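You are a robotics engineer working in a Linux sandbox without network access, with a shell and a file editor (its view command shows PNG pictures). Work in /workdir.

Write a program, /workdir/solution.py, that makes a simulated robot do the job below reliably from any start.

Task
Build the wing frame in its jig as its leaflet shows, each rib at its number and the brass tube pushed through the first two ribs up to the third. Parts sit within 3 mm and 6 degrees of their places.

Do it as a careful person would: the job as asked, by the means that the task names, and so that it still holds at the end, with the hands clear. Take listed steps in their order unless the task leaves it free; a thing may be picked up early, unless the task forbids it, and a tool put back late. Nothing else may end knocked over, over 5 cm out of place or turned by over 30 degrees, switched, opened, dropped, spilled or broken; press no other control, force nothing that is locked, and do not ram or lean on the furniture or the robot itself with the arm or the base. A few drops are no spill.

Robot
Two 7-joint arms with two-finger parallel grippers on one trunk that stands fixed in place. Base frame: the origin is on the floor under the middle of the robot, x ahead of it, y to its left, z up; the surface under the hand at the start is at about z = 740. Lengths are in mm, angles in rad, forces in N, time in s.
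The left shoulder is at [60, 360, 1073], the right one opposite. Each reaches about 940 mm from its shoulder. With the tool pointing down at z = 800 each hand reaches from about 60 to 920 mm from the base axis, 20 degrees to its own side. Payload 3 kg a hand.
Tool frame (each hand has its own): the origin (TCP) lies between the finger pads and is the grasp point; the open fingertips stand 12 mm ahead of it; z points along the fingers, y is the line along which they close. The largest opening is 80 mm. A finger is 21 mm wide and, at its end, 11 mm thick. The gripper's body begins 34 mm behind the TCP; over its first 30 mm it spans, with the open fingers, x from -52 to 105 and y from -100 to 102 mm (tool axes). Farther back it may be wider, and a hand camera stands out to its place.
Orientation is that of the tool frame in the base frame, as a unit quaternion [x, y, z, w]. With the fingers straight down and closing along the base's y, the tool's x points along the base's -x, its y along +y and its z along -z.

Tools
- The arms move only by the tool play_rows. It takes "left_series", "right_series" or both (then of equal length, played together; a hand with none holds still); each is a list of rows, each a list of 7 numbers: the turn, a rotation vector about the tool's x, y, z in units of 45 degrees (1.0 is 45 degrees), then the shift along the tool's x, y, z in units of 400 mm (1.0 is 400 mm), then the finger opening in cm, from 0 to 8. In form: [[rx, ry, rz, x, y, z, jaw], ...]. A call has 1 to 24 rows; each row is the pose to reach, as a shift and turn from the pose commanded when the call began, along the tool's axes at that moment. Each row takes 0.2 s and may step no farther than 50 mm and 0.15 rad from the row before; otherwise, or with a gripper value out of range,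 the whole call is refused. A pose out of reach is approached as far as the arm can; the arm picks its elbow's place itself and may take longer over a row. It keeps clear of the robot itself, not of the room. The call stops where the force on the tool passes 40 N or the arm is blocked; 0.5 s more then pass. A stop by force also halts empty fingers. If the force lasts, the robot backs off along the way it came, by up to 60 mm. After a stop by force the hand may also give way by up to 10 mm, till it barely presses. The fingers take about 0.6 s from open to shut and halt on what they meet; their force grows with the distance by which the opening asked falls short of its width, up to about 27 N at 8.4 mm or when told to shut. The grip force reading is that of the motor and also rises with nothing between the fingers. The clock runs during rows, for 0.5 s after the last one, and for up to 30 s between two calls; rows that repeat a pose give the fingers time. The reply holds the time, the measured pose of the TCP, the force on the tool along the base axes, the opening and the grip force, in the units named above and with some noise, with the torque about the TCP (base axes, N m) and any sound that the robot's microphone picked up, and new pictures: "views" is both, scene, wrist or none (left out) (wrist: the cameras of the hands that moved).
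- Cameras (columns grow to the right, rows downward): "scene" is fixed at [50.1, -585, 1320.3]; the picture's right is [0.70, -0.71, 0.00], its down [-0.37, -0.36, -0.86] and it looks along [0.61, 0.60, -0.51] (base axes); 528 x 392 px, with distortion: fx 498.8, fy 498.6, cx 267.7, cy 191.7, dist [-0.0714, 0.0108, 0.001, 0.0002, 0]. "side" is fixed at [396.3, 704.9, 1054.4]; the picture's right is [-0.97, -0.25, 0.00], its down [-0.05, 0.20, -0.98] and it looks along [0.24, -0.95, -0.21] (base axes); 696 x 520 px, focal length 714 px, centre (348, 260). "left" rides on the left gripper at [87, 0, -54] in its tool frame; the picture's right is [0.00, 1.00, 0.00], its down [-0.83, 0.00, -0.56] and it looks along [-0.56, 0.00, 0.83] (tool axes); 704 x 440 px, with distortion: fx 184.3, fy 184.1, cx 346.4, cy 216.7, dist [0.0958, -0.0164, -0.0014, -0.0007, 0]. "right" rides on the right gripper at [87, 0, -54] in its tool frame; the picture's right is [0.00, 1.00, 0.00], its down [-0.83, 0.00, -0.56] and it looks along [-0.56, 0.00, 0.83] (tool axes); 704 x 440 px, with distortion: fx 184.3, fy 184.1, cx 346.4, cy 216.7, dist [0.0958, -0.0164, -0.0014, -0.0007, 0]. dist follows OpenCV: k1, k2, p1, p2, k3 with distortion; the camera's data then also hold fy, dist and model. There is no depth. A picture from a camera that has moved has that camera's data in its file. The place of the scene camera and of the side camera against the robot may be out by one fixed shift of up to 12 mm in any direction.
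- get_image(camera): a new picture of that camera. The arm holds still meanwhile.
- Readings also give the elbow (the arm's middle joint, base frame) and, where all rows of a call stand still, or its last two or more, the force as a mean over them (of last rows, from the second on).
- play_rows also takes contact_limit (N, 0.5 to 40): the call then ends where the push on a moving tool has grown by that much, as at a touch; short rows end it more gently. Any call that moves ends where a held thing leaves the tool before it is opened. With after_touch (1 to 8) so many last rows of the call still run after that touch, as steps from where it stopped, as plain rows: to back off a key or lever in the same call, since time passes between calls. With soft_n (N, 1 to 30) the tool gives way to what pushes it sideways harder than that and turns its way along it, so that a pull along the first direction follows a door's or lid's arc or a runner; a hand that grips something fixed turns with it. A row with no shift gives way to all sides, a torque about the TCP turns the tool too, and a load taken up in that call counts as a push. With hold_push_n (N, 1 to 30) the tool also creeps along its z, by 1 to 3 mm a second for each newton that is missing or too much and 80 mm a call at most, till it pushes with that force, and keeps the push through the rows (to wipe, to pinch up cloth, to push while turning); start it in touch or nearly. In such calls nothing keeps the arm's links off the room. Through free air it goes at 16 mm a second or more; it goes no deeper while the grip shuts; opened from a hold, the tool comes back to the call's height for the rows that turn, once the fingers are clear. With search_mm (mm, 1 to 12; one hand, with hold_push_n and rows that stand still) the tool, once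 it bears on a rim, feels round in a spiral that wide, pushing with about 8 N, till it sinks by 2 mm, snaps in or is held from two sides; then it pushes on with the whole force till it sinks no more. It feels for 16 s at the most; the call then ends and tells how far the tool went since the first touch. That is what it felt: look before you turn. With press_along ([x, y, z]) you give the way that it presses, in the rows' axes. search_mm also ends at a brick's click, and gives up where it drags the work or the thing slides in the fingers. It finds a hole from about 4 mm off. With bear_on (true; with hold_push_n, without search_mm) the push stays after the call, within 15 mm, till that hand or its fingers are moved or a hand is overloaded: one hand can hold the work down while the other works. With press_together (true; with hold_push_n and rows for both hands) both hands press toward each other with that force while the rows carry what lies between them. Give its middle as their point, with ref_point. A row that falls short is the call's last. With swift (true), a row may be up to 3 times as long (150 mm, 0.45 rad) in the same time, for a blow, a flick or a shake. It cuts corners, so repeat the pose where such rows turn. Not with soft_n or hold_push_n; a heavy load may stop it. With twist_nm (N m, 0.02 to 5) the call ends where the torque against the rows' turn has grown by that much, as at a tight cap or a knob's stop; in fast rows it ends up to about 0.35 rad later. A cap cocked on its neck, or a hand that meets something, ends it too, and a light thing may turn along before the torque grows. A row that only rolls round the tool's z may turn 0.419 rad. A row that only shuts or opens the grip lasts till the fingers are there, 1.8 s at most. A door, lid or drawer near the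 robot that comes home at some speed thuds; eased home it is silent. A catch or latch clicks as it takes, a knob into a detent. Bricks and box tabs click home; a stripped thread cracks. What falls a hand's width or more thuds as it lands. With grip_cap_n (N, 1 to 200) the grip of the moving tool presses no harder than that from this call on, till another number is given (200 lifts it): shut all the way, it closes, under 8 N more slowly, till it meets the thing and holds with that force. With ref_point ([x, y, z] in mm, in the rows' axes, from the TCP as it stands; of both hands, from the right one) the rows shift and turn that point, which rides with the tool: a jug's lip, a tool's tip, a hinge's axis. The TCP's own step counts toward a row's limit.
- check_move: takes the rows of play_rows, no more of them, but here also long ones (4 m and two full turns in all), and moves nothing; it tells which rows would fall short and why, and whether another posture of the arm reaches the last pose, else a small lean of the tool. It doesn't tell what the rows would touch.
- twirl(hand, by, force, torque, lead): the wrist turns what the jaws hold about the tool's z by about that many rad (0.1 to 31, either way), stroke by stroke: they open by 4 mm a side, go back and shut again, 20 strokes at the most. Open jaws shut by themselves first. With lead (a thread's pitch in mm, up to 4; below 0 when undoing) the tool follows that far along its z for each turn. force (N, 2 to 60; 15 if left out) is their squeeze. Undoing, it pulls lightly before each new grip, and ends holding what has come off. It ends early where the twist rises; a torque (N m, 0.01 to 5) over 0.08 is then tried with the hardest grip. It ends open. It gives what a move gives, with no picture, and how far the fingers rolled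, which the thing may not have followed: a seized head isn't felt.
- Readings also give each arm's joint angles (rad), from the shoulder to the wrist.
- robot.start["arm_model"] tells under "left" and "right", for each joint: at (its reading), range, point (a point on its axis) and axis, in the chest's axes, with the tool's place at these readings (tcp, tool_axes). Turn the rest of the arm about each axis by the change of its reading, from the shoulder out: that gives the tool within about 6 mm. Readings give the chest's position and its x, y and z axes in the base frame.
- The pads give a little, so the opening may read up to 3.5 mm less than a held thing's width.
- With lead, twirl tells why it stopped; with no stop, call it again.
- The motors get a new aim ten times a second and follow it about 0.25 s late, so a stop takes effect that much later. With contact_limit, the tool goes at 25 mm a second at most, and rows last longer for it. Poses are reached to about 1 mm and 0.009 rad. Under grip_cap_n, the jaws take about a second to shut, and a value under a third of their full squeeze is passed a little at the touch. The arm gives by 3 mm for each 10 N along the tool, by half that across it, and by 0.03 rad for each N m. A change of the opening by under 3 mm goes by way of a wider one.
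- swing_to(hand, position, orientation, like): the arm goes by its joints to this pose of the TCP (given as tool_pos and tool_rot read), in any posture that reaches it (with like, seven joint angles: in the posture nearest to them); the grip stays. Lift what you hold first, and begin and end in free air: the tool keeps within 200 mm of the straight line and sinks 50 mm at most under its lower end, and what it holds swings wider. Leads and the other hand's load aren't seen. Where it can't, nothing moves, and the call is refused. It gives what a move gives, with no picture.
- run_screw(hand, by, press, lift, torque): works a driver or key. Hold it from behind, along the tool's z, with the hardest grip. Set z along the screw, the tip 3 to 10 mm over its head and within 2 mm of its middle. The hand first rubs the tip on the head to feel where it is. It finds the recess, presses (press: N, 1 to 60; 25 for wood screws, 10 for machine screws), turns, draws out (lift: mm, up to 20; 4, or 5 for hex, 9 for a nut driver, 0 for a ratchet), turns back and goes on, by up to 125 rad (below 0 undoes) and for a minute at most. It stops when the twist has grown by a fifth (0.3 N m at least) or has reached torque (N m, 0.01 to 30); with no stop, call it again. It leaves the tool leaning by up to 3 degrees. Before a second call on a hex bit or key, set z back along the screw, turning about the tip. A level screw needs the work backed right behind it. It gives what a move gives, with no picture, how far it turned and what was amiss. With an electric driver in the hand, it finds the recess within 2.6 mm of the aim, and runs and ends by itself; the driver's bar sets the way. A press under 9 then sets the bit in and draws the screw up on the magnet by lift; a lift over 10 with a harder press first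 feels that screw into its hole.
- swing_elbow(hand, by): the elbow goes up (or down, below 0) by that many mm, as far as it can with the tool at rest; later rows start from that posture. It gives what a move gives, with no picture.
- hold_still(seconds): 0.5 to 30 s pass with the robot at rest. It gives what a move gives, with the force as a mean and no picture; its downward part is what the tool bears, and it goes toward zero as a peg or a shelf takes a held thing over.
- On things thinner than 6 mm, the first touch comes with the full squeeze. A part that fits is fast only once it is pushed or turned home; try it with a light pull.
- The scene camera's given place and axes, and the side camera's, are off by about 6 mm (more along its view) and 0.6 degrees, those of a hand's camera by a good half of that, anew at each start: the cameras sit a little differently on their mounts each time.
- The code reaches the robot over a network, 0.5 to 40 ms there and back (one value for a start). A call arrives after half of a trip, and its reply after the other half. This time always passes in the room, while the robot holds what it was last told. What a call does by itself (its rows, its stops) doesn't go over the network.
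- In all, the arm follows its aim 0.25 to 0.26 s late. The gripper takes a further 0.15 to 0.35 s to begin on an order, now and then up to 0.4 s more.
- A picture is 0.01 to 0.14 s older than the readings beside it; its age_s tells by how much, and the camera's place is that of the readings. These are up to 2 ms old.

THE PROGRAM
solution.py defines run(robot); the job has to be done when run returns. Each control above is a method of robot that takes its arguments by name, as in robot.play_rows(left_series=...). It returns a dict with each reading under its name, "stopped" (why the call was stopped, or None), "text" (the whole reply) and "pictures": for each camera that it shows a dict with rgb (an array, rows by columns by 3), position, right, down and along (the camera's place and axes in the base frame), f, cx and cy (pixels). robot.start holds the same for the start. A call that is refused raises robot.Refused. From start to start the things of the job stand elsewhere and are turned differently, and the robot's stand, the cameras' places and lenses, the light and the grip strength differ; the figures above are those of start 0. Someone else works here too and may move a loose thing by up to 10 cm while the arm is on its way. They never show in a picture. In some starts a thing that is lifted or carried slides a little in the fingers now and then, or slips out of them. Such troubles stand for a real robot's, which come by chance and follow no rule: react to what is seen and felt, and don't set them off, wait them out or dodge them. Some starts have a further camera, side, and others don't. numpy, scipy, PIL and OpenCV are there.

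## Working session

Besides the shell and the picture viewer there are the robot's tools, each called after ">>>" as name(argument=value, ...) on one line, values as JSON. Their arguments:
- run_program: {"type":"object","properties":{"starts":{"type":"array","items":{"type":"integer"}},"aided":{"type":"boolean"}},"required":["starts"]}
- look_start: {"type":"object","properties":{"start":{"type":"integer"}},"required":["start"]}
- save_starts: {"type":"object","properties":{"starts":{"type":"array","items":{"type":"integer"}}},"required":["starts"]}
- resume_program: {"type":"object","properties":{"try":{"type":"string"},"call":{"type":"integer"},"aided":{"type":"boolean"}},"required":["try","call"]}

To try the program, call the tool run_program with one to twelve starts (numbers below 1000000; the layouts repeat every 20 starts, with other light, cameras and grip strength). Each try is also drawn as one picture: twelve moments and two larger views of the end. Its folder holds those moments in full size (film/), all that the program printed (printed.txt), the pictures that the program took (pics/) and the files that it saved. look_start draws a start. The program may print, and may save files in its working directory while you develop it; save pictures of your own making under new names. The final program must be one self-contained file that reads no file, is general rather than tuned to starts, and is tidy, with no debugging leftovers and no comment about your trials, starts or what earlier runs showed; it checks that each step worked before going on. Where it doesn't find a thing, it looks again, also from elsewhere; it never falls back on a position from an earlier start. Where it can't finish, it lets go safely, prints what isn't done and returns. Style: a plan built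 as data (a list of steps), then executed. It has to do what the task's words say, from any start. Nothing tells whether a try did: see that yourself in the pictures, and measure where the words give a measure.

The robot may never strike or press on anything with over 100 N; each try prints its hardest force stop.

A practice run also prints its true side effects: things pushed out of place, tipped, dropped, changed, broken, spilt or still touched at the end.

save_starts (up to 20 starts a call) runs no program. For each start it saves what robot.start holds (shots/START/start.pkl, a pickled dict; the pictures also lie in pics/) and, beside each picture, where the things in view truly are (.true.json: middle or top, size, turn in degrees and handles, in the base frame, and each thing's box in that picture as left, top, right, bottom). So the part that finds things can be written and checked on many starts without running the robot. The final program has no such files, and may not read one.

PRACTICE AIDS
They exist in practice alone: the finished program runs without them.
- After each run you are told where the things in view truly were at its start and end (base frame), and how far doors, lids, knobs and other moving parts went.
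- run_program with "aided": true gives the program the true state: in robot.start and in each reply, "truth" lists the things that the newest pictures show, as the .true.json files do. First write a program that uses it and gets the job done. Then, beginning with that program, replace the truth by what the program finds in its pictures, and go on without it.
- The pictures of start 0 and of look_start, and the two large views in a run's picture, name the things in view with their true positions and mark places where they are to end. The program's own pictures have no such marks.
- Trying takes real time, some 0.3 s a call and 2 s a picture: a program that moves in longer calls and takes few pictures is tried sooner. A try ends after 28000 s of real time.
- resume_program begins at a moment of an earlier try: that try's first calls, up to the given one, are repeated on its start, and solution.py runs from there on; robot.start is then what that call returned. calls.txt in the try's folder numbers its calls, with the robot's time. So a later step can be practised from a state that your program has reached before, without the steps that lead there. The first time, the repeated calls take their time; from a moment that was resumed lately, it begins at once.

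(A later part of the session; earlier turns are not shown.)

```bash
cd /workdir; cat src/f_grip* src/h_plan*
```

```text
# ---------------------------------------------------------------- choosing grips

@dataclass(frozen=True)
class Handling:
    """How a kind of part is gripped. spots: (along, height) in its frame, the best first."""
    spots: tuple
    rolls: tuple
    lean_cost: float
    force: float


HANDLING = {
    "block": Handling(((-3, 15), (-3, 18), (-17, 18), (10, 15), (-24, 18)), (0, 5, -5), 0.3, 12),
    "strip": Handling(((-56.3, 9.5), (-12.3, 9.5), (-98, 9.5), (75.7, 9.5)), (0, 3, -3, 6, -6, 9, -9, 12, -12), 0.3, 20),
    "rib": Handling(((19.5, 19.5),), (0,), 0.3, 20),
    "tube": Handling(((18, 2), (16.5, 2), (24, 2), (18, 9), (24, 9), (30, 9), (8, 9), (0, 9)), (0, 5, -5), 1.0, 20),
}
LEANS = (0, 8, -8, 16, -16, 24, -24)
# The room that is wished for between each finger and the part on the way down, the least first.
PLAYS = (0.7, 1.2, 1.6, 2.5, 4.0, 6.0)
RELEASE = 4.0


@dataclass
class Grip:
    """hold: the part's pose in the tool's frame; rest: where it has to be set down for a better grip, if so."""
    hand: Hand
    hold: np.ndarray
    rest: np.ndarray
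    cost: float
    tool: np.ndarray = None
    opening: float = 0.0


@dataclass
class Push:
    """Fingers that go to start and move a part by the shift: from behind it, or by bearing on its top."""
    hand: Hand
    start: np.ndarray
    shift: np.ndarray
    opening: float
    on_top: bool


@dataclass
class Route:
    """How a part is taken: by the grip from the source pose, after the push to there if need be."""
    source: np.ndarray
    grip: Grip
    push: Push


def width_of(part):
    return part.shape.high[1] - part.shape.low[1]


def serves(bench, part, hand, tool, stations):
    """Whether the hand, standing like the tool in the part's frame, can bring the part to all the stations."""
    releasing = gripper_shape(round(width_of(part) + RELEASE))
    return (all(hand.spare_reach(station @ tool) > 3 for station in stations)
            and all(bench.fits(releasing, station @ tool, 0.8, part) for station in stations))


def grips_for(bench, part, goals):
    """The ways to hold the part that serve one of the goals: (cost, stations, rest), the best first."""
    handling, grips = HANDLING[part.kind], []
    for hand, (rank, (along, height)), flip, lean in itertools.product(
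            bench.hands, enumerate(handling.spots), (0, 180), LEANS):
        tool = tool_pose((along, 0, height), flip, lean)
        for cost, stations, rest in goals:
            if serves(bench, part, hand, tool, stations):
                grips.append(Grip(hand, inverse(tool), rest, cost + 2.5 * rank + flip / 45 + handling.lean_cost * abs(lean)))
                break
    return grips


def best_grip(bench, part, source, grips):
    """The best of the grips for which there is room when the part lies at the source, or None."""
    half, options = part.shape.high[2] / 2, []
    for grip, roll in itertools.product(grips, HANDLING[part.kind].rolls):
        tool = source @ pose((0, 0, half), x=roll) @ moved(inverse(grip.hold), (0, 0, -half))
        spare = grip.hand.spare_reach(tool)
        if spare > 3:
            options.append(replace(grip, tool=tool, cost=grip.cost + 0.8 * abs(roll) + 0.3 * max(0, 25 - spare),
                                   opening=width_of(part) + 2 * half * np.sin(np.radians(abs(roll)))))
    best = None
    for grip in sorted(options, key=lambda option: option.cost):
        if best and best.cost < grip.cost + 20 / PLAYS[-1]:
            break
        plays = list(itertools.takewhile(lambda play: bench.fits(
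            gripper_shape(round(grip.opening + 2 * play)), grip.tool, min(0.7 * play, 3.0), part), PLAYS))
        if plays and (not best or grip.cost + 20 / plays[-1] < best.cost):
            best = replace(grip, opening=grip.opening + 2 * plays[-1], cost=grip.cost + 20 / plays[-1])
    return best


def has_room(bench, part, push, margin):
    stops = [moved(push.start, push.shift * share) for share in np.linspace(0, 1, 6)]
    return (min(push.hand.spare_reach(stops[0]), push.hand.spare_reach(stops[-1])) > 3 * margin
            and all(bench.fits(gripper_shape(round(push.opening)), stop, margin, part) for stop in stops))


def on_tip(place, yaw, lean):
    """The tool's pose that has the lowest edge of its fingertips at the place."""
    return tool_pose(place, yaw, lean) @ pose((-10.9 * np.sign(lean), 0, -12))


def rakes(bench, strip, shift, leans):
    """Ways to pull a strip sideways with the open fingers behind it."""
    side, half = np.sign(shift @ strip.pose[:3, 1]), width_of(strip) / 2
    for lean, facing, hand, along, level in itertools.product(leans, (1, -1), bench.hands, (-25, 25, 0), (-1, 3, 5, 7)):
        def tool_at(back):
            return on_tip((along, -side * back, level), -90 * side * facing, lean * facing)
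        if level < strip.shape.high[2] - 2 and hand.spare_reach(strip.pose @ tool_at(half + 4)) > 3:
            touch = next(back for back in np.arange(half + 8, -half, -0.5)
                         if distance(gripper_shape(round(WIDE)), tool_at(back - 0.5), strip.shape, np.eye(4), 1) <= 0)
            if touch > 0.7 * half:
                yield Push(hand, strip.pose @ tool_at(touch + 2), shift + 2 * unit(shift), WIDE, False)


def drags(bench, part, shift):
    """Ways to slide a part with the fingertips on its top. Narrow strips would roll over."""
    def top_at(x, y):
        above = apply(part.pose, (x, y, 0)) + 100 * UP
        return above - UP * part.shape.hit(apply(inverse(part.pose), above), -UP[None] @ part.pose[:3, :3])[0]

    across, along = (heading(part.pose) + np.array(turns) for turns in ((90, -90), (0, 180)))
    if part.kind == "block":
        for lean, hand in itertools.product((0, 10, -10, 20, -20, 28, -28, 35, -35), bench.hands):
            outward = hand.bearing(part.middle)
            yield from (Push(hand, on_tip(top_at(-8, -2), yaw, lean), shift, 0, True)
                        for yaw in (outward, outward + 180, *across, *along))
    elif part.kind == "strip" and width_of(part) > 10:
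        for lean, hand, x, yaw in itertools.product((10, -10, 20, -20, 24, -24), bench.hands, (0, -75, 75), across):
            yield Push(hand, on_tip(top_at(x, 0), yaw, lean), shift, 30, True)
    elif part.kind == "tube":
        for hand, aside, yaw in itertools.product(bench.hands, (0, 2, -2, 4, -4), across):
            yield Push(hand, on_tip(top_at(0, 0), yaw, 0) @ pose((aside, 0, 0)), shift, 0, True)


def choose_push(bench, part, shift):
    """A way to move the part by the shift that has not been tried yet, or None."""
    ways = drags(bench, part, shift)
    if part.kind == "strip":
        ways = itertools.chain(rakes(bench, part, shift, (1e-3, 8, 16, 20, 25)), ways, rakes(bench, part, shift, (35, 45)))
    fresh = (push for push in ways if not bench.has_tried(push.start))
    return next((push for margin, pushes in zip((2.5, 1.0), itertools.tee(fresh))
                 for push in pushes if has_room(bench, part, push, margin)), None)


def free_shifts(bench, part, way, step, far):
    """The shifts along the way by which the part can slide without meeting anything."""
    def overhang(shift):
        return max(0, outside(apply(part.pose, part.shape.corners) + shift, bench.mat).max())

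    def is_clear(shift):
        return bench.fits(part.shape, moved(part.pose, shift + 1.8 * UP), 1, part) and overhang(shift) <= overhang(0)
    return list(itertools.takewhile(is_clear, (way * length for length in np.arange(step, far, step))))


def forward(strip):
    """The level direction across the strip that points toward the robot."""
    return unit(strip.pose[:3, 1] * (1, 1, 0)) * -np.sign(strip.pose[0, 1])


def shifts_for(bench, part):
    """The shifts by which the part could be pushed to a better place, the shortest first."""
    shifts = []
    if part.kind == "strip":
        shifts = free_shifts(bench, part, forward(part), 4, 60)[1:]
    elif part.kind == "block":
        for angle in range(75, 286, 15):
            shifts += free_shifts(bench, part, pose(z=angle)[:3, 0], 12, 125)
    elif part.kind == "tube" and part.pose[2, 3] < TABLE + 6:
        for end, veer in itertools.product((0, 180), (0, 3, -3, 6, -6)):
            shifts += free_shifts(bench, part, pose(z=heading(part.pose) + end + veer)[:3, 0], 15, 170)
    return sorted(shifts, key=np.linalg.norm)


def rests_for(bench, part):
    """Where the part can be set down for a new grip."""
    rests = []
    if part.kind == "block":
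        rests = [bench.jig.pose @ pose((x, y + aside, SEAT + RIB_CRADLE), z=turn)
                 for y in RIB_YS[1:4] for turn, x, aside in ((0, -13, -1.5), (180, -25, 1.5))]
    elif part.kind == "tube":
        rests = [bench.rack.pose @ pose((-48, y, 22), z=turn) for turn in (90, -90) for y in (0, -8, 8)]
    return [rest for rest in rests if bench.fits(part.shape, moved(rest, 1.8 * UP), 1, part)]


def lies_of(part, where):
    """The poses in which the part looks the same as in this one."""
    return [where, where @ pose(z=180)] if part.kind == "tube" else [where]


def can_rise(bench, part, source):
    """Whether no other part hangs over the part when it lies at the source."""
    return all(bench.fits(part.shape, moved(source, up * UP), -0.8, part, bench.holder, bench.rack) for up in (5, 10, 15, 22))


def choose_route(bench, part, stations):
    """The least awkward way to take the part to the stations, or None."""
    direct = grips_for(bench, part, [(0, stations, None)])
    goals = []
    for rest in rests_for(bench, part):
        onward = [best_grip(bench, part, lie, direct) for lie in lies_of(part, rest)]
        if any(onward):
            goals.append((6 + min(grip.cost for grip in onward if grip), [rest], rest))
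    grips = direct + grips_for(bench, part, sorted(goals, key=lambda goal: goal[0]))
    routes = []
    for shift in [np.zeros(3)] + shifts_for(bench, part):
        effort = 9 * shift.any() + 0.08 * np.linalg.norm(shift)
        if routes and min(route[0] for route in routes) < effort + 6:
            break
        for source in lies_of(part, moved(part.pose, shift)):
            grip = can_rise(bench, part, source) and best_grip(bench, part, source, grips)
            if grip:
                routes.append((grip.cost + effort, shift, source, grip))
    for cost, shift, source, grip in sorted(routes, key=lambda route: route[0]):
        push = choose_push(bench, part, shift) if shift.any() else None
        if push or not shift.any():
            note("route", part.name, cost, describe(grip, source), push and describe_push(push))
            return Route(source, grip, push)
    return None


# ---------------------------------------------------------------- the plan

def look_around(bench):
    if not bench.calibrated:
        bench.survey()


def lay(bench, name, aside=None):
    """Lays a part in its place in the jig, after pulling the strip aside that would be in its way."""
    part = bench.things[name]
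    if aside:
        make_room(bench, bench.things[aside])
    hand = fetch(bench, part, [bench.home(part), landing(bench, part)])
    seat(bench, hand)
    confirm(bench, hand, part)


def join(bench, name):
    """Feeds the tube into ribs 1 and 2, unless it is in them already, and pushes it home."""
    tube = bench.things[name]
    if tube.pose is None or np.any(np.abs(inverse(bench.home(tube)) @ tube.pose)[:3, 3] > (AT_SECOND_RIB, 3, 3)):
        stations = [bench.home(tube) @ pose((out, 0, 0)) for out in (AT_SECOND_RIB - 2, AT_FIRST_RIB + 8)]
        thread(bench, fetch(bench, tube, stations))
    confirm(bench, push_home(bench, tube), tube)


def inspect(bench):
    """Looks over the finished frame from three sides."""
    views = []
    for y in (130, 20, -90):
        views += bench.look_from(bench.hands[0], [bench.jig.pose @ pose((0, y, 0)) @ camera_pose(*view) for view in JIG_VIEWS[1:4]])
    bench.fit(views, bench.jig, NUDGED)
    amiss = [part.name for part in bench.built if not is_in_place(bench, views, part)]
    if amiss:
        raise Setback("not in place: " + ", ".join(amiss))


@dataclass(frozen=True)
class Step:
    words: str
    action: object
    arguments: tuple = ()


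PLAN = [
    Step("find the jig and the parts", look_around),
    Step("set the tip block on its pins", lay, ("tip block",)),
    Step("lay the lower spar", lay, ("lower spar",)),
    Step("lay the leading edge", lay, ("leading edge",)),
    Step("lay the trailing edge", lay, ("trailing edge", "upper spar")),
    *(Step(f"stand rib {number} at its number", lay, (f"rib {number}",)) for number in range(1, 8)),
    Step("lay the upper spar", lay, ("upper spar",)),
    Step("push the tube through ribs 1 and 2 up to rib 3", join, ("tube",)),
    Step("check the whole frame", inspect),
]
TRIES = 4


def empty_hands(bench):
    """Puts whatever the hands still hold back where it came from."""
    for hand in bench.hands:
        if hand.load:
            hand.set_jaw(0)
            if hand.gap > 1:
                lower(bench, hand, hand.origin)
                let_go(hand)
            hand.load = None


def carry_out(bench, step):
    """Tries the step, and again after a fresh look at everything; tells whether it worked."""
    for attempt in range(TRIES):
        try:
            if attempt:
                stand_clear(bench)
                bench.survey()
            note("STEP", step.words, attempt)
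            step.action(bench, *step.arguments)
            return True
        except Exception as trouble:
            note("SETBACK", trouble, "" if isinstance(trouble, Setback) else traceback.format_exc())
            print(f"{step.words}: {trouble}")
    return False


def stand_clear(bench):
    """Lets go and takes both hands away from the work."""
    for action in (empty_hands, *(functools.partial(Bench.park, hand=hand) for hand in bench.hands)):
        try:
            action(bench)
        except Exception as trouble:
            print(f"standing clear: {trouble}")


def run(robot):
    bench = Bench(robot)
    undone = list(itertools.dropwhile(lambda step: carry_out(bench, step), PLAN))
    stand_clear(bench)
    print("Not done: " + "; ".join(step.words for step in undone) if undone else "The wing frame is built.")
```

```bash
cd /workdir; cat src/g_steps*
```

```text
# ---------------------------------------------------------------- handling the parts

NUDGED = (2.0, 2.0, 0.5, 0.05, 0.05, 1.0)
IN_HAND = (0.5, 0.3, 5.0, 0.2, 0.3, 0.2)
IN_PLACE = (2.0, 2.0, 4.0, 1.5, 3.0, 2.0)
# Where else to try, in mm to two sides, when a part does not go in at once.
POKES = ((0, 0), (-1, 0), (1, 0), (0, 1), (0, -1), (-2, 0), (2, 0), (0, 2), (0, -2))
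# Where a strip's cradle nearest to the tip lies, from the strip's middle.
LAST_CRADLE = -103.0
# How far the tube stands out beyond its place when it meets ribs 1 and 2.
AT_FIRST_RIB, AT_SECOND_RIB = 88.0, 44.0
# The fingers that feed the tube have room up to this far from the middle of its place.
LET_GO_AT = 59.5


def close_views(bench, hand, part, tool, count=3):
    """Pictures from above a pose of the tool and from both sides of it, and of a strip's ends."""
    spots = [moved(tool @ pose((-20, aside, 0)), up * UP)
             for up, asides in ((70, (60, -60, 0)), (120, (-110, 110, 30, -30))) for aside in asides]
    views = bench.look_from(hand, spots + overlooks(part.middle), count)
    if not views:
        raise Setback(f"the {part.name} cannot be seen from near")
    if part.kind == "strip":
        for end in (-STRIP_HALF, STRIP_HALF):
            shift = apply(part.pose, (end, 0, 0)) - apply(tool, (CAMERA[0], 0, 0))
            views += bench.look_from(hand, [moved(tool, shift * (1, 1, 0) + (-back, 0, up))
                                            for back, up in ((40, 70), (80, 90), (130, 130))], 1)
    return views


def study(bench, part, hand, tool):
    """Takes a close look at the part and its neighbours."""
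    views, expected = close_views(bench, hand, part, tool), part.pose
    if bench.fit_loose(views, part, [expected]) < 0.7:
        bench.spot(views, part, [expected], 12, np.arange(-12, 13, 2) if part.kind in ("block", "tube") else [0], 3)
        if part.kind == "rib" or bench.fit_loose(views, part, [part.pose]) < 0.6:
            raise Setback(f"the {part.name} is not where it was")
    for other in bench.known(part, bench.leaflet, bench.jig, *bench.built):
        if distance(part.shape, part.pose, other.bulk, other.pose, 25) < 25:
            bench.fit(views, other, other.slack)


def last_look(bench, hand, part):
    """Makes sure that the part, as far as the hand can see it, is still there."""
    view, seen, others = hand.look(), replace(part), bench.known(part)
    share = fit([view], seen, LYING, others)
    note("last look", part.name, share, len(outline_samples(view, part, others)[0]), inverse(part.pose) @ seen.pose)
    if len(outline_samples(view, part, others)[0]) > 15 and (share < 0.4 or np.linalg.norm((seen.pose - part.pose)[:3, 3]) > 4):
        raise Setback(f"the {part.name} has moved")


def shove(bench, part, push):
    hand, start = push.hand, push.start
    bench.travel(hand, moved(start, 35 * UP), push.opening)
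    last_look(bench, hand, part)
    bench.tried.append(start)
    hand.settle_on(moved(start, (7 if push.on_top else 14) * UP))
    touched = hand.feel(moved(start, -3 * push.on_top * UP), 2.0, 1.0)
    amiss = (hand.tool - start)[2, 3] > 3 or push.on_top and not touched
    note("shove down", touched, (hand.tool - start)[:3, 3], hand.force)
    if not amiss:
        if push.on_top:
            hand.drag(push.shift)
        else:
            if not touched:
                hand.settle_on(start)
            hand.feel(moved(hand.aim, push.shift), 6.0, 2.0)
        note("shoved", (hand.tool - start)[:3, 3], push.shift, hand.force)
        gone = (hand.tool - start)[:3, 3] * (1, 1, 0)
        part.pose = moved(part.pose, gone - 2 * unit(gone))
    hand.go(moved(hand.aim, 4 * UP), hand.aim @ pose((0, 0, -40)))
    if amiss:
        raise Setback(f"the fingers did not get to the {part.name}")


def make_room(bench, strip):
    """Pulls a strip toward the front of the stick holder as far as there is room; tells whether there was any."""
    shifts = free_shifts(bench, strip, forward(strip), 1, 14) if strip.pose is not None else []
    push = choose_push(bench, strip, shifts[-2]) if len(shifts) > 5 else None
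    if push:
        shove(bench, strip, push)
    return bool(push)


def pick(bench, part, grip):
    hand, tool = grip.hand, grip.tool
    above = tool @ pose((0, 0, inverse(grip.hold)[2, 3] - part.shape.high[2] - 20))
    bench.travel(hand, moved(above, 15 * UP), round(grip.opening))
    last_look(bench, hand, part)
    hand.settle_on(above)
    if hand.feel(tool, 2.5, 1.5) and (hand.tool - tool)[2, 3] > 2.5:
        note("blocked", inverse(tool) @ hand.tool, hand.force)
        hand.go(above)
        raise Setback(f"the fingers met something beside the {part.name}")
    hand.settle_on(tool)
    hand.set_jaw(0, grip_cap_n=HANDLING[part.kind].force)
    middle = (inverse(grip.hold)[0, 3], 0, part.shape.high[2] / 2)
    offset = apply(inverse(hand.tool) @ part.pose, middle) - apply(grip.hold, middle)
    note("gripped", part.name, hand.gap, offset, hand.force)
    if not max(0.7, width_of(part) - 4) < hand.gap < width_of(part) + 1.5:
        hand.set_jaw(round(grip.opening))
        hand.go(above)
        raise Setback(f"the fingers missed the {part.name}")
    hand.load, hand.hold, hand.origin = part, moved(grip.hold, offset * (1, 0, 1)), hand.tool
    hand.go(moved(hand.aim, 35 * UP), step=10.0)


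def let_go(hand):
    part, hand.load = hand.load, None
    hand.set_jaw(width_of(part) + RELEASE)
    hand.go(moved(hand.aim, 35 * UP), step=10.0)


def lower(bench, hand, tool):
    """Brings the held part down till it touches; gives how far above the tool's pose that is."""
    bench.travel(hand, moved(tool, 40 * UP))
    hand.settle_on(moved(tool, 24 * UP))
    hand.feel(moved(tool, -1.5 * UP), 1.5, 1.5)
    note("lowered", inverse(tool) @ hand.tool, hand.force)
    return (hand.tool - tool)[2, 3]


def fetch(bench, part, stations):
    """Gets the part into a hand that can take it to the stations; gives that hand."""
    if part.pose is None:
        raise Setback(f"the {part.name} was not found")
    for _ in range(6):
        route = choose_route(bench, part, stations)
        if route:
            study(bench, part, route.grip.hand, moved(route.grip.tool, (part.pose - route.source)[:3, 3]))
            route = choose_route(bench, part, stations)
        if not route:
            strips = [other for other in bench.known(part, *bench.built) if other.kind == "strip"]
            if not any(make_room(bench, strip) for strip in sorted(strips, key=lambda strip: strip.middle[0])):
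                raise Setback(f"there is no room to grip the {part.name}")
            continue
        if route.push:
            shove(bench, part, route.push)
            continue
        hand, part.pose = route.grip.hand, route.source
        pick(bench, part, route.grip)
        if route.grip.rest is None:
            return hand
        if lower(bench, hand, route.grip.rest @ inverse(hand.hold)) > 4:
            raise Setback(f"the {part.name} could not be set down")
        let_go(hand)
        part.pose = route.grip.rest
    raise Setback(f"the {part.name} could not be brought into reach")


def check_hold(bench, hand):
    """Looks at the jig, and at whether the held part has slid down in the fingers."""
    view, part = hand.look(), hand.load
    if bench.fit([view], bench.jig, NUDGED) < 0.6:
        raise Setback("the jig is not where it was")
    seen = replace(part)
    share = fit([view], seen, IN_HAND, bench.known(part), (9, 6, 3, 2))
    sunk = (seen.pose - part.pose)[2, 3]
    note("HOLD", part.name, share, sunk, hand.gap)
    if share > 0.6 and sunk < -1.5:
        part.pose = moved(part.pose, sunk * UP)
        hand.hold = inverse(hand.tool) @ part.pose


def slope_of(strip):
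    """The angle at which a strip lies on its last cradle with its root end just over the stop."""
    return np.degrees((strip.stop + 2) / (STRIP_HALF - LAST_CRADLE))


def landing(bench, part):
    """Where a part is set down. A strip lands tip end first and short of the tip block, which is easily tipped."""
    if part.kind != "strip":
        return bench.home(part)
    return bench.home(part) @ pose((LAST_CRADLE + 4, 0, 0), y=-slope_of(part)) @ pose((-LAST_CRADLE, 0, 0))


def slides_in(bench, hand):
    """Slides the landed strip up to the tip block, then lays its root end down; tells whether it met the block."""
    strip = hand.load
    way, slope = -bench.home(strip)[:3, 0], slope_of(strip)
    hand.play([moved(hand.aim, (1.4 + np.radians(slope) * (STRIP_HALF + LAST_CRADLE)) * UP)] * 2)
    met = hand.press(way, 2.5, 9)
    tip = strip.pose @ pose((-STRIP_HALF, 0, 0))
    note("slid", met, inverse(bench.home(strip)) @ tip, hand.force @ bench.home(strip)[:3, :3])
    if met:
        hand.bear(hand.path(hand.aim, tip @ pose(y=slope) @ inverse(tip) @ hand.aim, 1.0, ease=False), way, 2.0)
        note("levelled", inverse(bench.home(strip)) @ strip.pose, hand.force @ bench.home(strip)[:3, :3])
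        hand.press(-UP, 4.5, 6)
        note("pressed", inverse(bench.home(strip)) @ strip.pose, hand.force @ bench.home(strip)[:3, :3])
    return met


def seat(bench, hand):
    """Presses the held part into its place, feeling round for the way in if it catches."""
    part = hand.load
    bench.travel(hand, moved(landing(bench, part) @ inverse(hand.hold), 32 * UP))
    check_hold(bench, hand)
    goal = landing(bench, part)
    entry = next((up for up in range(8, 26) if bench.fits(part.shape, moved(goal, up * UP), 3.0, part)), 26)
    for along, across in (poke for poke in POKES if part.kind != "strip" or not poke[0]):
        start = moved(goal @ pose((along, across, 0)), entry * UP) @ inverse(hand.hold)
        hand.settle_on(start)
        hand.press(-UP, 4.5, entry + 3)
        note("poke", along, across, entry, inverse(goal) @ part.pose, hand.force @ goal[:3, :3])
        if (start - hand.tool)[2, 3] > entry - 3.2 and (part.kind != "strip" or slides_in(bench, hand)):
            return let_go(hand)
        hand.go(moved(hand.aim, (start - hand.tool)[2, 3] * UP), step=10.0)
    raise Setback(f"the {part.name} does not go into its place")


def thread(bench, hand):
    """Feeds the held tube through ribs 1 and 2 as far as the fingers have room."""
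    tube = hand.load

    def tool_at(out, first=(0, 0), second=(0, 0)):
        """The tool's pose when the tube aims this far beside and above the two holes."""
        aside, up = np.subtract(first, second) / (AT_FIRST_RIB - AT_SECOND_RIB)
        line = twist((AT_FIRST_RIB - TUBE_HALF, first[0], first[1] + 0.2, 0, -up, aside))
        return bench.home(tube) @ line @ pose((out - AT_FIRST_RIB + TUBE_HALF, 0, 0)) @ inverse(hand.hold)

    def enters(face, end, *aims):
        for _ in range(3):
            if not hand.feel(tool_at(face + 3, *aims), 3.5, 1.5):
                hand.settle_on(tool_at(face + 3, *aims))
                stopped = hand.feel(tool_at(end, *aims), 2.0, 0.6)
                note("fed", face, aims, stopped, inverse(bench.home(tube)) @ tube.pose, hand.force)
                return not stopped
            note("rubs", inverse(bench.home(tube)) @ tube.pose, hand.force)
        return False

    bench.travel(hand, moved(tool_at(AT_FIRST_RIB + 8), 30 * UP))
    check_hold(bench, hand)
    hand.go(tool_at(AT_FIRST_RIB + 8), step=12)
    last = LET_GO_AT - inverse(hand.hold)[0, 3]
    try:
        first = next((poke for poke in POKES if enters(AT_FIRST_RIB, AT_FIRST_RIB - 6, poke, poke)), None)
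        if first is None or not any(enters(AT_SECOND_RIB, last, first, np.add(first, poke)) for poke in POKES):
            raise Setback("the tube does not go through the ribs")
    except Setback:
        hand.go(moved(hand.aim, (tool_at(AT_FIRST_RIB + 8) - hand.aim)[:3, 3] * (1, 1, 0)), step=3)
        raise
    let_go(hand)


def push_home(bench, tube):
    """Pushes the tube's end with shut fingers till its other end is at rib 3; gives the hand that did it."""
    def tool_at(out, flip):
        return bench.home(tube) @ tool_pose((TUBE_HALF + 10.9 + out, 0, 6.5), flip)

    def spare(hand, flip):
        return min(hand.spare_reach(tool_at(out, flip)) for out in (0, AT_SECOND_RIB + 10))

    hand, flip = max(itertools.product(bench.hands, (0, 180)), key=lambda choice: spare(*choice))
    out = (inverse(bench.home(tube)) @ tube.pose)[0, 3]
    bench.travel(hand, moved(tool_at(out + 9, flip), 30 * UP), 0)
    hand.go(tool_at(out + 9, flip), step=12)
    hand.settle_on(tool_at(out + 7, flip))
    for end, limit in ((3, 3.0), (0.3, 1.5)):
        hand.feel(tool_at(min(out, end), flip), limit, 1.0)
        note("pushed", inverse(bench.home(tube)) @ hand.tool, hand.force)
    out = (hand.tool - tool_at(0, flip))[:3, 3] @ bench.home(tube)[:3, 0]
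    tube.pose = bench.home(tube) @ pose((out, 0, 0))
    hand.go(tool_at(out + 8, flip), moved(tool_at(out + 8, flip), 35 * UP), step=10)
    return hand


def is_in_place(bench, views, part):
    """Measures where the part is; it is in place if its ends are near enough to theirs."""
    share = bench.fit(views, part, IN_PLACE)
    off = inverse(bench.home(part)) @ part.pose
    ends = np.array([(part.shape.low[0], 0, 0), (part.shape.high[0], 0, 0)])
    miss = np.abs(apply(off, ends) - ends).max(0)
    note("PLACED", part.name, share, off, miss)
    return share > 0.6 and np.all(miss < (3.5, 2.5, 2.5))


def confirm(bench, hand, part):
    views = close_views(bench, hand, part, moved(hand.aim, -42 * UP), 2)
    bench.fit(views, bench.jig, NUDGED)
    if not is_in_place(bench, views, part):
        raise Setback(f"the {part.name} is not in its place")
    bench.built.append(part)
    part.pose = bench.home(part)
```

```bash
cd /workdir; cat dev/x3.py; echo ------; cat dev/hook.py; echo ------; cat dev/notes.py; echo -----; cat dev/build.sh dev/final.py dev/log.sh dev/ed.py; echo ----; cat dev/off.py; ls runs | tail -20
```

```text
import random
DROP = "DROPLIST".split(",")
def main(bench):
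    rnd = random.Random(int(bench.jig.pose[0, 3] * 1000))
    for step in PLAN[1:-1]:
        part = bench.things[step.arguments[0]]
        if part.name not in DROP and part.kind not in DROP:
            if part.kind != "tube" and not (part.name == "upper spar"):
                try: step.action(bench, *step.arguments)
                except Setback as e: note("SETBACK", e); stand_clear(bench)
            continue
        try:
            if len(step.arguments) > 1: make_room(bench, bench.things[step.arguments[1]])
            goal = bench.home(part) @ pose((96 * (part.kind == "tube"), 0, 0))
            hand = fetch(bench, part, [goal])
            up = moved(hand.aim, max(0, 835 - hand.aim[2, 3]) * UP); over = goal @ inverse(hand.hold); over[2, 3] = 835
            tools = hand.path(hand.aim, up) + hand.path(up, over); k = rnd.randrange(2, len(tools))
            hand.play(tools[:k]); hand.load = None; part.forget(); part.tumbled = True
            hand.set_jaw(hand.gap + 4); note("DROPPED", part.name, part.last_pose)
            hand.go(moved(hand.aim, 40 * UP))
            stand_clear(bench); bench.survey()
        except Exception as e:
            note("SETBACK", e, traceback.format_exc()); stand_clear(bench)
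------


import pickle, traceback
SEEN = {}; BENCH = []
ALIAS = {"wing jig": "jig", "brass joiner tube": "tube", **{o + " rib": f"rib {k + 1}" for k, o in enumerate("first second third fourth fifth sixth seventh".split())}}
def watch(truth):
    truth = truth["things"] if isinstance(truth, dict) else truth
    B = BENCH[0]
    for t in truth:
        if "centre" not in t: continue
        name = ALIAS.get(t["name"], t["name"].replace("balsa ", "")); c = np.array(t["centre"], float)
        mid = lambda th: apply(th.pose, (th.shape.low + th.shape.high) / 2)
        if name == "spruce spar":
            if B.things["lower spar"].pose is None or B.things["upper spar"].pose is None: continue
            name = min(("lower spar", "upper spar"), key=lambda n: np.linalg.norm(mid(B.things[n]) - c))
        th = B.things.get(name); old = SEEN.get(name); new = np.r_[c, t.get("yaw", 0), t.get("tilt", 0)]
        held = any(h.load is th for h in B.hands) and th is not None
        if held: note("T-held", name, (c - mid(th)) @ th.pose[:3, :3], new[3:])
        elif old is not None and (np.linalg.norm(old[:3] - c) > 2.5 or abs(old[4] - new[4]) > 2): note("T-moved", name, old, new)
        else:
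            if old is not None: continue
        SEEN[name] = new
class Spy:
    def __init__(self, robot): self.r = robot; self.start = robot.start; self.Refused = robot.Refused
    def __getattr__(self, name):
        f = getattr(self.r, name)
        def g(**k):
            CALLS[0] += 1
            rep = f(**k)
            if rep.get("stopped") and "as much as was asked" not in rep["stopped"]: note("stopped", rep["stopped"])
            if "sound" in rep["text"].lower() or "heard" in rep["text"].lower(): note("SOUND", [l for l in rep["text"].split("\n") if "sound" in l.lower() or "heard" in l.lower()])
            if rep.get("truth") and name == "get_image":
                try: watch(rep["truth"])
                except Exception as e: note("watch failed", e)
            return rep
        return g
def save(bench, tag):
    st = dict(poses={n: t.pose for n, t in bench.things.items()}, built=[t.name for t in bench.built], calls=CALLS[0], mat=bench.mat,
              hands=[dict(aim=h.aim, tool=h.tool, gap=h.gap, jaw=h.jaw, mount_error=h.mount_error, hold=h.hold, origin=h.origin, load=h.load and h.load.name) for h in bench.hands])
    pickle.dump(st, open("state_%d.pkl" % CALLS[0], "wb")); note("STATE", tag)
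def restore(robot, path):
    st = pickle.load(open(path, "rb")); spy = Spy(robot)
    spy.start = {f'{s}_{k}': v for s in ('left', 'right') for k, v in dict(tool_pos=[0, 0, 0], tool_rot=[0, 1, 0, 0], finger_gap=80, ft_force=[0, 0, 0], **{"joint angles": [0, 0, 0, 2.3, 0, 0.9, 0]}).items()}
    bench = Bench(spy); CALLS[0] = st["calls"]; bench.calibrated = True
    bench.mat = st.get("mat", box((500, 998), (-450, st["poses"]["jig"][1, 3] + 413), (740,)))
    for n, p in st["poses"].items(): bench.things[n].pose = p
    bench.built = [bench.things[n] for n in st["built"]]
    for h, d in zip(bench.hands, st["hands"]):
        h.__dict__.update(d); h.load = d["load"] and bench.things[d["load"]]
    return bench
_seat = seat
def seat(bench, hand):
    save(bench, "seat " + hand.load.name); return _seat(bench, hand)
_carry_out = carry_out
def carry_out(bench, step):
    if step.arguments and bench.things[step.arguments[0]] in bench.built: return True
    if bench.calibrated: save(bench, step.words)
    return _carry_out(bench, step)
RESUME = None; main = None
def run(robot):
    bench = restore(robot, RESUME) if RESUME else Bench(Spy(robot))
    BENCH.append(bench)
    if main:
        try:
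            if not RESUME: bench.survey()
            main(bench)
        except Exception: note(traceback.format_exc())
        return
    undone = list(itertools.dropwhile(lambda step: carry_out(bench, step), PLAN))
    stand_clear(bench)
    note("UNDONE", [s.words for s in undone]); print("UNDONE", len(undone))
------


import time as _time
_T0 = _time.time()
def _fmt(a):
    if isinstance(a, np.ndarray) and a.shape == (4, 4):
        return "[%.2f %.2f %.2f | %.2f %.2f %.2f]" % (*a[:3, 3], *Rotation.from_matrix(a[:3, :3]).as_euler("ZYX", degrees=True)[::-1])
    if isinstance(a, (np.ndarray, list, tuple)):
        return "(" + " ".join(_fmt(b) for b in a) + ")"
    if isinstance(a, (float, np.floating)):
        return "%.2f" % a
    return str(a)
LOG = open("log.txt", "w")
QUIET = set()
def note(*a):
    if str(a[0]) not in QUIET:
        print("%4.0f #%d" % (_time.time() - _T0, CALLS[0]), *map(_fmt, a), file=LOG, flush=True)
CALLS = [0]
def describe(g, source):
    e = Rotation.from_matrix((inverse(g.hold) @ DOWN)[:3, :3]).as_euler('ZYX', degrees=True); r = np.degrees(np.linalg.norm(untwist(inverse(source) @ g.tool @ g.hold)[3:]))
    return '%s%s x%.0f z%.1f l%.0f r%.0f o%.0f c%.0f%s' % (g.hand.side[0].upper(), 'f' if abs(e[0]) > 90 else '', *inverse(g.hold)[[0, 2], 3], -e[1], r, g.opening, g.cost, '' if g.rest is None else ' REST')
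def describe_push(p):
    e = Rotation.from_matrix((p.start @ DOWN)[:3, :3]).as_euler('ZYX', degrees=True)
    return '%s:%s y%.0f l%.0f by(%.0f %.0f)' % ('drag' if p.on_top else 'rake', p.hand.side[0].upper(), e[0], -e[1], *p.shift[:2])
QUIET.add("fit?")
def dump(bench, part, views, near, rough):
    import pickle
    if not os.path.exists("log.txt") or os.getcwd().endswith("/dev"): return
    vs = lambda l: [dict({k: v for k, v in w.__dict__.items() if k not in ("hand", "classes", "rgb")}, rgb=w.rgb.astype(np.uint8), side=w.hand.side) for w in l]
    pickle.dump(dict(part=part.name, last=part.last_pose, rough=rough, views=vs(views), near=vs(near), truth=SEEN.get(part.name), mat=bench.mat,
                     poses={n: t.pose for n, t in bench.things.items()}, built=[t.name for t in bench.built], tumbled=[t.name for t in bench.things.values() if t.tumbled],
                     hands=[dict(aim=h.aim, tool=h.tool, gap=h.gap, jaw=h.jaw, mount_error=h.mount_error, hold=None, origin=None, load=None) for h in bench.hands]), open("hunt_%d.pkl" % CALLS[0], "wb"))
import os
-----
cd /workdir; cat src/*.py dev/notes.py dev/hook.py > solution.py; echo "$1" >> solution.py; python -m py_compile solution.py
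import glob,re,ast
t=''.join(open(f).read() for f in sorted(glob.glob('/workdir/src/*.py')))
t=re.sub(r'(?m)^\s*note\(.*\)\n','',t)
ast.parse(t); assert 'note(' not in t
open('/workdir/final.py','w').write(t); print(t.count('\n'),'lines; longest',max(map(len,t.split('\n'))))
# usage: log.sh run [pattern to drop]
cut -c1-${W:-170} /workdir/runs/$1*/log.txt | grep -v -E "^ *[0-9]+ #[0-9]+ (${2:-spot|fit|face})"
def sub(f,a,b,n=1):
    import glob
    f=glob.glob('/workdir/src/'+f+'_*.py')[0] if len(f)==1 else f
    s=open(f).read(); assert a in s,(f,a); open(f,'w').write(s.replace(a,b) if n==0 else s.replace(a,b,n))
def cut(f,a,b,new):
    import glob
    f=glob.glob('/workdir/src/'+f+'_*.py')[0] if len(f)==1 else f
    s=open(f).read(); i=s.index(a); j=s.index(b,i+1) if b else len(s); open(f,'w').write(s[:i]+new+s[j:])
----
import sys,json,glob,os,pickle,types,time
import numpy as np, cv2
from PIL import Image
np.set_printoptions(precision=2,suppress=True,linewidth=170)
def src(chunks='abcde'):
    return ''.join(open(f).read() for f in sorted(glob.glob('/workdir/src/*.py')) if os.path.basename(f)[0] in chunks)
def mod(chunks='abcdefgh'):
    m=types.ModuleType('sol'); sys.modules['sol']=m; t=src(chunks)+open('/workdir/dev/notes.py').read().replace('open("log.txt", "w")','__import__("sys").stdout'); open('/tmp/sol.py','w').write(t); exec(compile(t,'/tmp/sol.py','exec'),m.__dict__); return m
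MOUNT=None
def views(S,run,hands=None,gap=80):
    hands=hands or {s:types.SimpleNamespace(side=s,gap=gap,tool=None,mount_error=np.eye(4)) for s in ('left','right')}
    M=S.twist(np.array([87,0,-53.4,-0.467,-0.468,1.519])); out=[]
    for f in sorted(glob.glob(run+'/pics/*.png')):
        n=os.path.basename(f)[:-4]; side=n.split('_')[1]
        if side not in hands or n.startswith('000'): continue
        p=json.load(open(f[:-4]+'.json')); p['rgb']=np.array(Image.open(f).convert('RGB'))
        G=S.pose(p['position']); G[:3,:3]=np.transpose([p['right'],p['down'],p['along']])
        hands[side].tool=G@S.inverse(M)
        v=S.View(hands[side],p); v.name=n; out.append(v)
    return out
def grid(ims,cols,f='/workdir/pics/sheet.png'):
    ims=[np.clip(i,0,255).astype(np.uint8) for i in ims]; h=max(i.shape[0] for i in ims); w=max(i.shape[1] for i in ims)
    ims=[np.pad(i,((0,h+2-i.shape[0]),(0,w+2-i.shape[1]),(0,0))) for i in ims]
    while len(ims)%cols: ims.append(0*ims[0])
    Image.fromarray(np.vstack([np.hstack(ims[i:i+cols]) for i in range(0,len(ims),cols)])).save(f)
def overlay(S,v,things,others=(),sc=2,mask=False):
    im=cv2.resize((255*(v.rgb/255.)**0.75).astype(np.uint8),None,fx=sc,fy=sc,interpolation=cv2.INTER_CUBIC)
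    if mask:
        m=cv2.resize(v.clear,None,fx=sc,fy=sc,interpolation=cv2.INTER_NEAREST); im[m==0]=(im[m==0]*[1,.6,1]).astype(np.uint8)
    for t in things:
        smp=S.outline_samples(v,t,[o for o in others if o is not t]); p,px,n,g=S.find_edges(v,t,smp,2,False)
        uv=v.project(S.apply(t.pose,p)); g=g&(abs(np.sum((px-uv)*n,1))<1)
        for u,k in zip(uv,g): cv2.circle(im,tuple(np.round((u+.5)*sc-.5).astype(int)),1,(0,255,255) if k else (255,0,0),-1)
    return im
027_start32
027_start33
027_start34
027_start36
027_start41
027_start5
028_start52
028_start56
028_start60
028_start61
029_start61
030_start68
030_start70
030_start73
030_start74
030_start76
030_start79
031_start76
032_start0
033_start0
```

```bash
cd /workdir; cat dev/mc.py; echo -----; cat dev/t51.py; echo ----; cat dev/t52.py; echo ----; cat dev/t53.py; echo ---; cat dev/t34.py; cat dev/layouts.py | head -30
```

```text
# python mc.py what trials layouts...   what: block | moved | strips | tube
from layouts import *
S=mod('abcdefg'); pose=S.pose
out=[]
S.note=lambda *a: out.append(' '.join(map(S._fmt,a[2:])))
rng=np.random.default_rng(int(os.environ.get('SEED',0)))
ORDER=['tip block','lower spar','leading edge','trailing edge',*[f'rib {k}' for k in range(1,8)],'upper spar','tube']
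def noisy(P,xy,z,yaw): return S.moved(P,(*rng.normal(0,xy,2),rng.normal(0,z)))@pose(z=rng.normal(0,yaw))
def believe(B,T):
    for n,P in T.items():
        t=B.things[n]
        t.pose=noisy(P,1.0,0,.3) if n=='leaflet' else noisy(P,.5,0,.15) if t.kind=='fixture' else noisy(P,.35,.25,.15)
    for t in B.built: t.pose=B.home(t)
def fetch(B,T,p,st):
    for _ in range(6):
        believe(B,T); r=S.choose_route(B,p,st)
        if not r: out.append('NONE'); continue
        if r.push:
            B.tried.append(r.push.start); sh=(r.source-p.pose)[:3,3]*(1,1,0) if p.kind!='tube' else r.push.shift
            T[p.name]=noisy(S.moved(T[p.name],sh-S.unit(sh)*rng.uniform(0,5)),.7,0,1.0 if p.kind!='strip' else .2)
        elif r.grip.rest is not None: T[p.name]=r.grip.rest
        else: return True
    return False
what=sys.argv[1]
for n in map(int,sys.argv[3:]):
  for k in range(int(sys.argv[2])):
    B=bench(S,n); K=B.things; t0=time.time(); out.clear(); b=K['tip block']
    while what=='moved':
        d=rng.uniform(-100,100,2); P=S.moved(b.pose,(*d,0))@pose(z=rng.normal(0,3))
        if 50<np.hypot(*d)<100 and B.fits(b.shape,S.moved(P,2*S.UP),8,b) and S.outside(S.apply(P,b.shape.corners),B.mat).max()<0 and P[0,3]<870: b.pose=P; break
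    T={t.name:t.pose for t in B.known()}; start=b.pose; ok=True
    for nm in ORDER:
        p=K[nm]; home=B.home(p)
        st=[home,S.landing(B,p)] if nm!='tube' else [home@pose((x,0,0)) for x in (42,96)]
        if nm=='trailing edge': T['upper spar']=T['upper spar']@pose((0,9,0))
        if nm[:3] in dict(block='tip',moved='tip',strips='low lea tra upp',tube='tub',ribs='rib')[what]: ok&=fetch(B,T,p,st)
        T.pop(nm); p.pose=home; B.built.append(p)
    txt=re.sub(r'\.\d\d|None| r0| l0| z9.5|\.0','',' | '.join(out))
    if not ok or 'NONE' in out or os.environ.get('V'): print(n,'ok' if ok else 'FAIL','%.0fs'%(time.time()-t0),'(%.0f %.0f %.0f)'%(*start[:2,3],S.heading(start)),txt[:260],flush=True)
-----
from t34 import *
import re
S=mod('abcdefg'); S.QUIET|={'fit','spot'}
def cases(run,want):
    d='/workdir/runs/'+run
    calls=[int(l.split()[0]) for l in open(d+'/calls.txt') if 'get_image' in l]
    pics=sorted([f for f in glob.glob(d+'/pics/*.png') if not os.path.basename(f).startswith('000')],key=lambda f:int(os.path.basename(f).split('_')[0]))
    assert len(calls)==len(pics),(len(calls),len(pics))
    pic=dict(zip(calls,pics)); st=None
    for l in open(d+'/log.txt'):
        m=re.match(r' *\d+ #(\d+) (.*)',l)
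        if not m: continue
        n,t=int(m[1]),m[2]
        if t.startswith('STATE'): st=n
        if t.startswith('route tube'): route=t
        if t.startswith('gripped'): off=np.array(re.search(r'\((.*?)\)',t)[1].split(),float); gap=float(re.search(r'(\S+) \(',t)[1])
        if t.startswith('T-held'): tr=np.array(re.search(r'\((.*?)\)',t)[1].split(),float)
        if t.startswith('HOLD') and re.search(want,t):
            name=re.match(r'HOLD (.*?) \S+ \S+ \S+$',t.strip())[1]
            B=state(S,f'{run}/state_{st}.pkl'); f=pic[n]; side=f.split('_')[-1][:-4]; h=B.hands[side=='left']; part=B.things[name]
            p=json.load(open(f[:-4]+'.json')); p['rgb']=np.array(Image.open(f).convert('RGB'))
            G=S.pose(p['position']); G[:3,:3]=np.transpose([p['right'],p['down'],p['along']])
            if name=='tube':
                m=re.search(r' [RL](f?) x(\S+) z(\S+) l(\S+)',route); h.hold=S.moved(S.inverse(S.tool_pose((float(m[2]),0,float(m[3])),180*len(m[1]),float(m[4]))),off*(1,0,1))
            h.tool=G@S.inverse(mount(d,side)); h.gap=gap; h.load=part; part.pose=h.tool@h.hold
            yield B,h,part,S.View(h,p),tr
def mount(d,side): return S.twist(np.array([86.7,0,-53.45,-0.4675,-0.468,1.5195]))
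if __name__=='__main__':
    for run in sorted(os.listdir('/workdir/runs')):
        if run[:3] not in ('027','028','030'): continue
        for B,h,part,v,tr in cases(run,sys.argv[1]):
            seen=S.replace(part); sh=S.fit([v],seen,eval(sys.argv[2]),B.known(part),(9,6,3,2))
            d=S.inverse(part.pose)@seen.pose; gx=S.inverse(h.hold)[0,3]
            zs=[S.apply(d,(x,0,0))[2] for x in (part.shape.low[0],0,gx,part.shape.high[0])]
            print(run,part.name,'z%.0f'%S.inverse(h.hold)[2,3],'share %.2f n%d'%(sh,len(S.outline_samples(v,seen,B.known(part))[0])),'dx %.1f'%d[0,3],'z low/mid/grip/high',np.round(zs,1),'true mid',tr[2])
----
from t34 import *
S=mod('abcdefg')
B=state(S,'030_start68/state_715.pkl'); t=B.things['tube']; t.pose=S.pose((718.14,-86.94,761.42),z=89.8,y=0.2)
print(S._fmt(B.rack.pose), S._fmt(S.inverse(B.rack.pose)@t.pose))
st=[B.home(t)@S.pose((o,0,0)) for o in (42,96)]
print([S._fmt(r) for r in S.rests_for(B,t)])
direct=S.grips_for(B,t,[(0,st,None)])
for r in S.rests_for(B,t):
    print([ (g and S.describe(g,l)) for l in S.lies_of(t,r) for g in [S.best_grip(B,t,l,direct)]])
for l in S.lies_of(t,t.pose):
  print(S.can_rise(B,t,l))
  for al in (-18,-8,0,8,18,24,30,40):
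    print(al,[round(S.distance(S.gripper_shape(10),l@S.tool_pose((al,0,z)),B.rack.bulk,B.rack.pose,5),1) for z in (2,5,9)])
----
from t34 import *
S=mod('abcdefg'); S.QUIET|={'fit','spot'}; S.dump=lambda *a:None
B=state(S,'028_start56/state_589.pkl')
for h in B.hands: h.load=None; h.gap=80
vs=[v for v in views(S,'/workdir/runs/028_start56',{h.side:h for h in B.hands}) if 640<int(v.name.split('_')[0])<665]
B.look_round=lambda p:vs[-2:]
p=B.things['rib 6']; p.pose=S.pose((693,-78,815),z=62); p.forget()
t=time.time(); B.hunt(vs[:-2],p); print(time.time()-t)
grid([overlay(S,v,[p],B.known(p),sc=1) for v in vs[-4:]],2)
---
from off import *
from layouts import Rb
def state(S,path):
    st=pickle.load(open('/workdir/runs/'+path,'rb')); B=S.Bench(Rb)
    for n,p in st['poses'].items(): B.things[n].pose=p
    B.built=[B.things[n] for n in st['built']]; B.calibrated=True; B.mat=st.get("mat",S.box((500,998),(-450,st["poses"]["jig"][1,3]+413),(740,)))
    for h,d in zip(B.hands,st['hands']): h.__dict__.update(d); h.load=d['load'] and B.things[d['load']]
    return B
if __name__=='__main__':
    S=mod('abcdefg')
    B=state(S,'026_start32/'+os.path.basename(glob.glob('/workdir/runs/026_start32/state_*')[0])); p=B.things['tip block']
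    print(S._fmt(B.leaflet.pose),S._fmt(p.pose))
    r=S.choose_route(B,p,[B.home(p)]); h=r.grip.hand; tool=S.moved(r.grip.tool,(p.pose-r.source)[:3,3]); print(S._fmt(tool))
    for back,up,asides in ((0, 70, (60, -60, 0)), (0, 120, (-110, 110, 30, -30)), (70, 90, (60, -60, 0)), (140, 110, (60, -60, 0))):
        for a in asides:
            t=S.moved(tool@S.pose((-20,a,0)),(-back,0,up)); print(back,up,a,'%.0f'%h.spare_reach(t),B.is_free(h,t,80),h.yaw(t))
from off import *
import re,ast
def truths():
    D={}
    for l in open('/workdir/all.txt'):
        if l.startswith('====='): cur=int(l.split()[1]);D[cur]={}
        else:
            m=re.match(r'\s+(.*?) (\[.*?\]) (\[.*?\]) (\S+) (\[.*\])',l)
            D[cur].setdefault(m[1],[]).append((np.array(ast.literal_eval(m[2])),float(m[4])))
    return D
D=truths()
class Rb: start={f'{s}_{k}':v for s in('left','right') for k,v in dict(tool_pos=[430,470 if s=='left' else -470,1010],tool_rot=[0,1,0,0],finger_gap=80,ft_force=[0,0,0],**{"joint angles":[0]*7}).items()}
ORD='first second third fourth fifth sixth seventh'.split(); SLOT={5:0,3:1,7:2,1:3,4:4,6:5,2:6}
def bench(S,n):
    pose=S.pose; d=D[n]; B=S.Bench(Rb); K=B.things
    c,y=d['wing jig'][0]; B.jig.pose=pose((c[0],c[1],754.2),z=y+90)
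    jx,jy=(589,-170) if n==0 else c[:2]
    B.leaflet.pose=pose((jx+250,jy+90,740))
    c,y=d['balsa trailing edge'][0]; B.rack.pose=pose((c[0],c[1],740),z=y+90)@pose((-48,0,0))
    for nm,x in (('trailing edge',48),('leading edge',21),('lower spar',-2),('upper spar',-25)): K[nm].pose=B.rack.pose@pose((x,0,18),z=90)
    c,y=d['balsa tip block'][0]; K['tip block'].pose=pose((c[0],c[1],740),z=y+90)
    c,y=d['brass joiner tube'][0]; y=y if y>0 else y+180; K['tube'].pose=pose(c,z=y,y=-12 if n in(8,13) else 0)
    for k in range(7):
        if ORD[k]+' rib' in d:
            c,y=d[ORD[k]+' rib'][0]; t=K[f'rib {k+1}']; mid=(t.shape.low+t.shape.high)[0]/2
            B.holder.pose=pose((c[0],c[1],740),z=y)@pose((-S.SLOTS[SLOT[k+1]],15.5-mid,0)); break
    for k in range(7): K[f'rib {k+1}'].pose=B.holder.pose@pose((S.SLOTS[SLOT[k+1]],-15.5,12),z=90)
    return B
_bench=bench
def bench(S,n):
```

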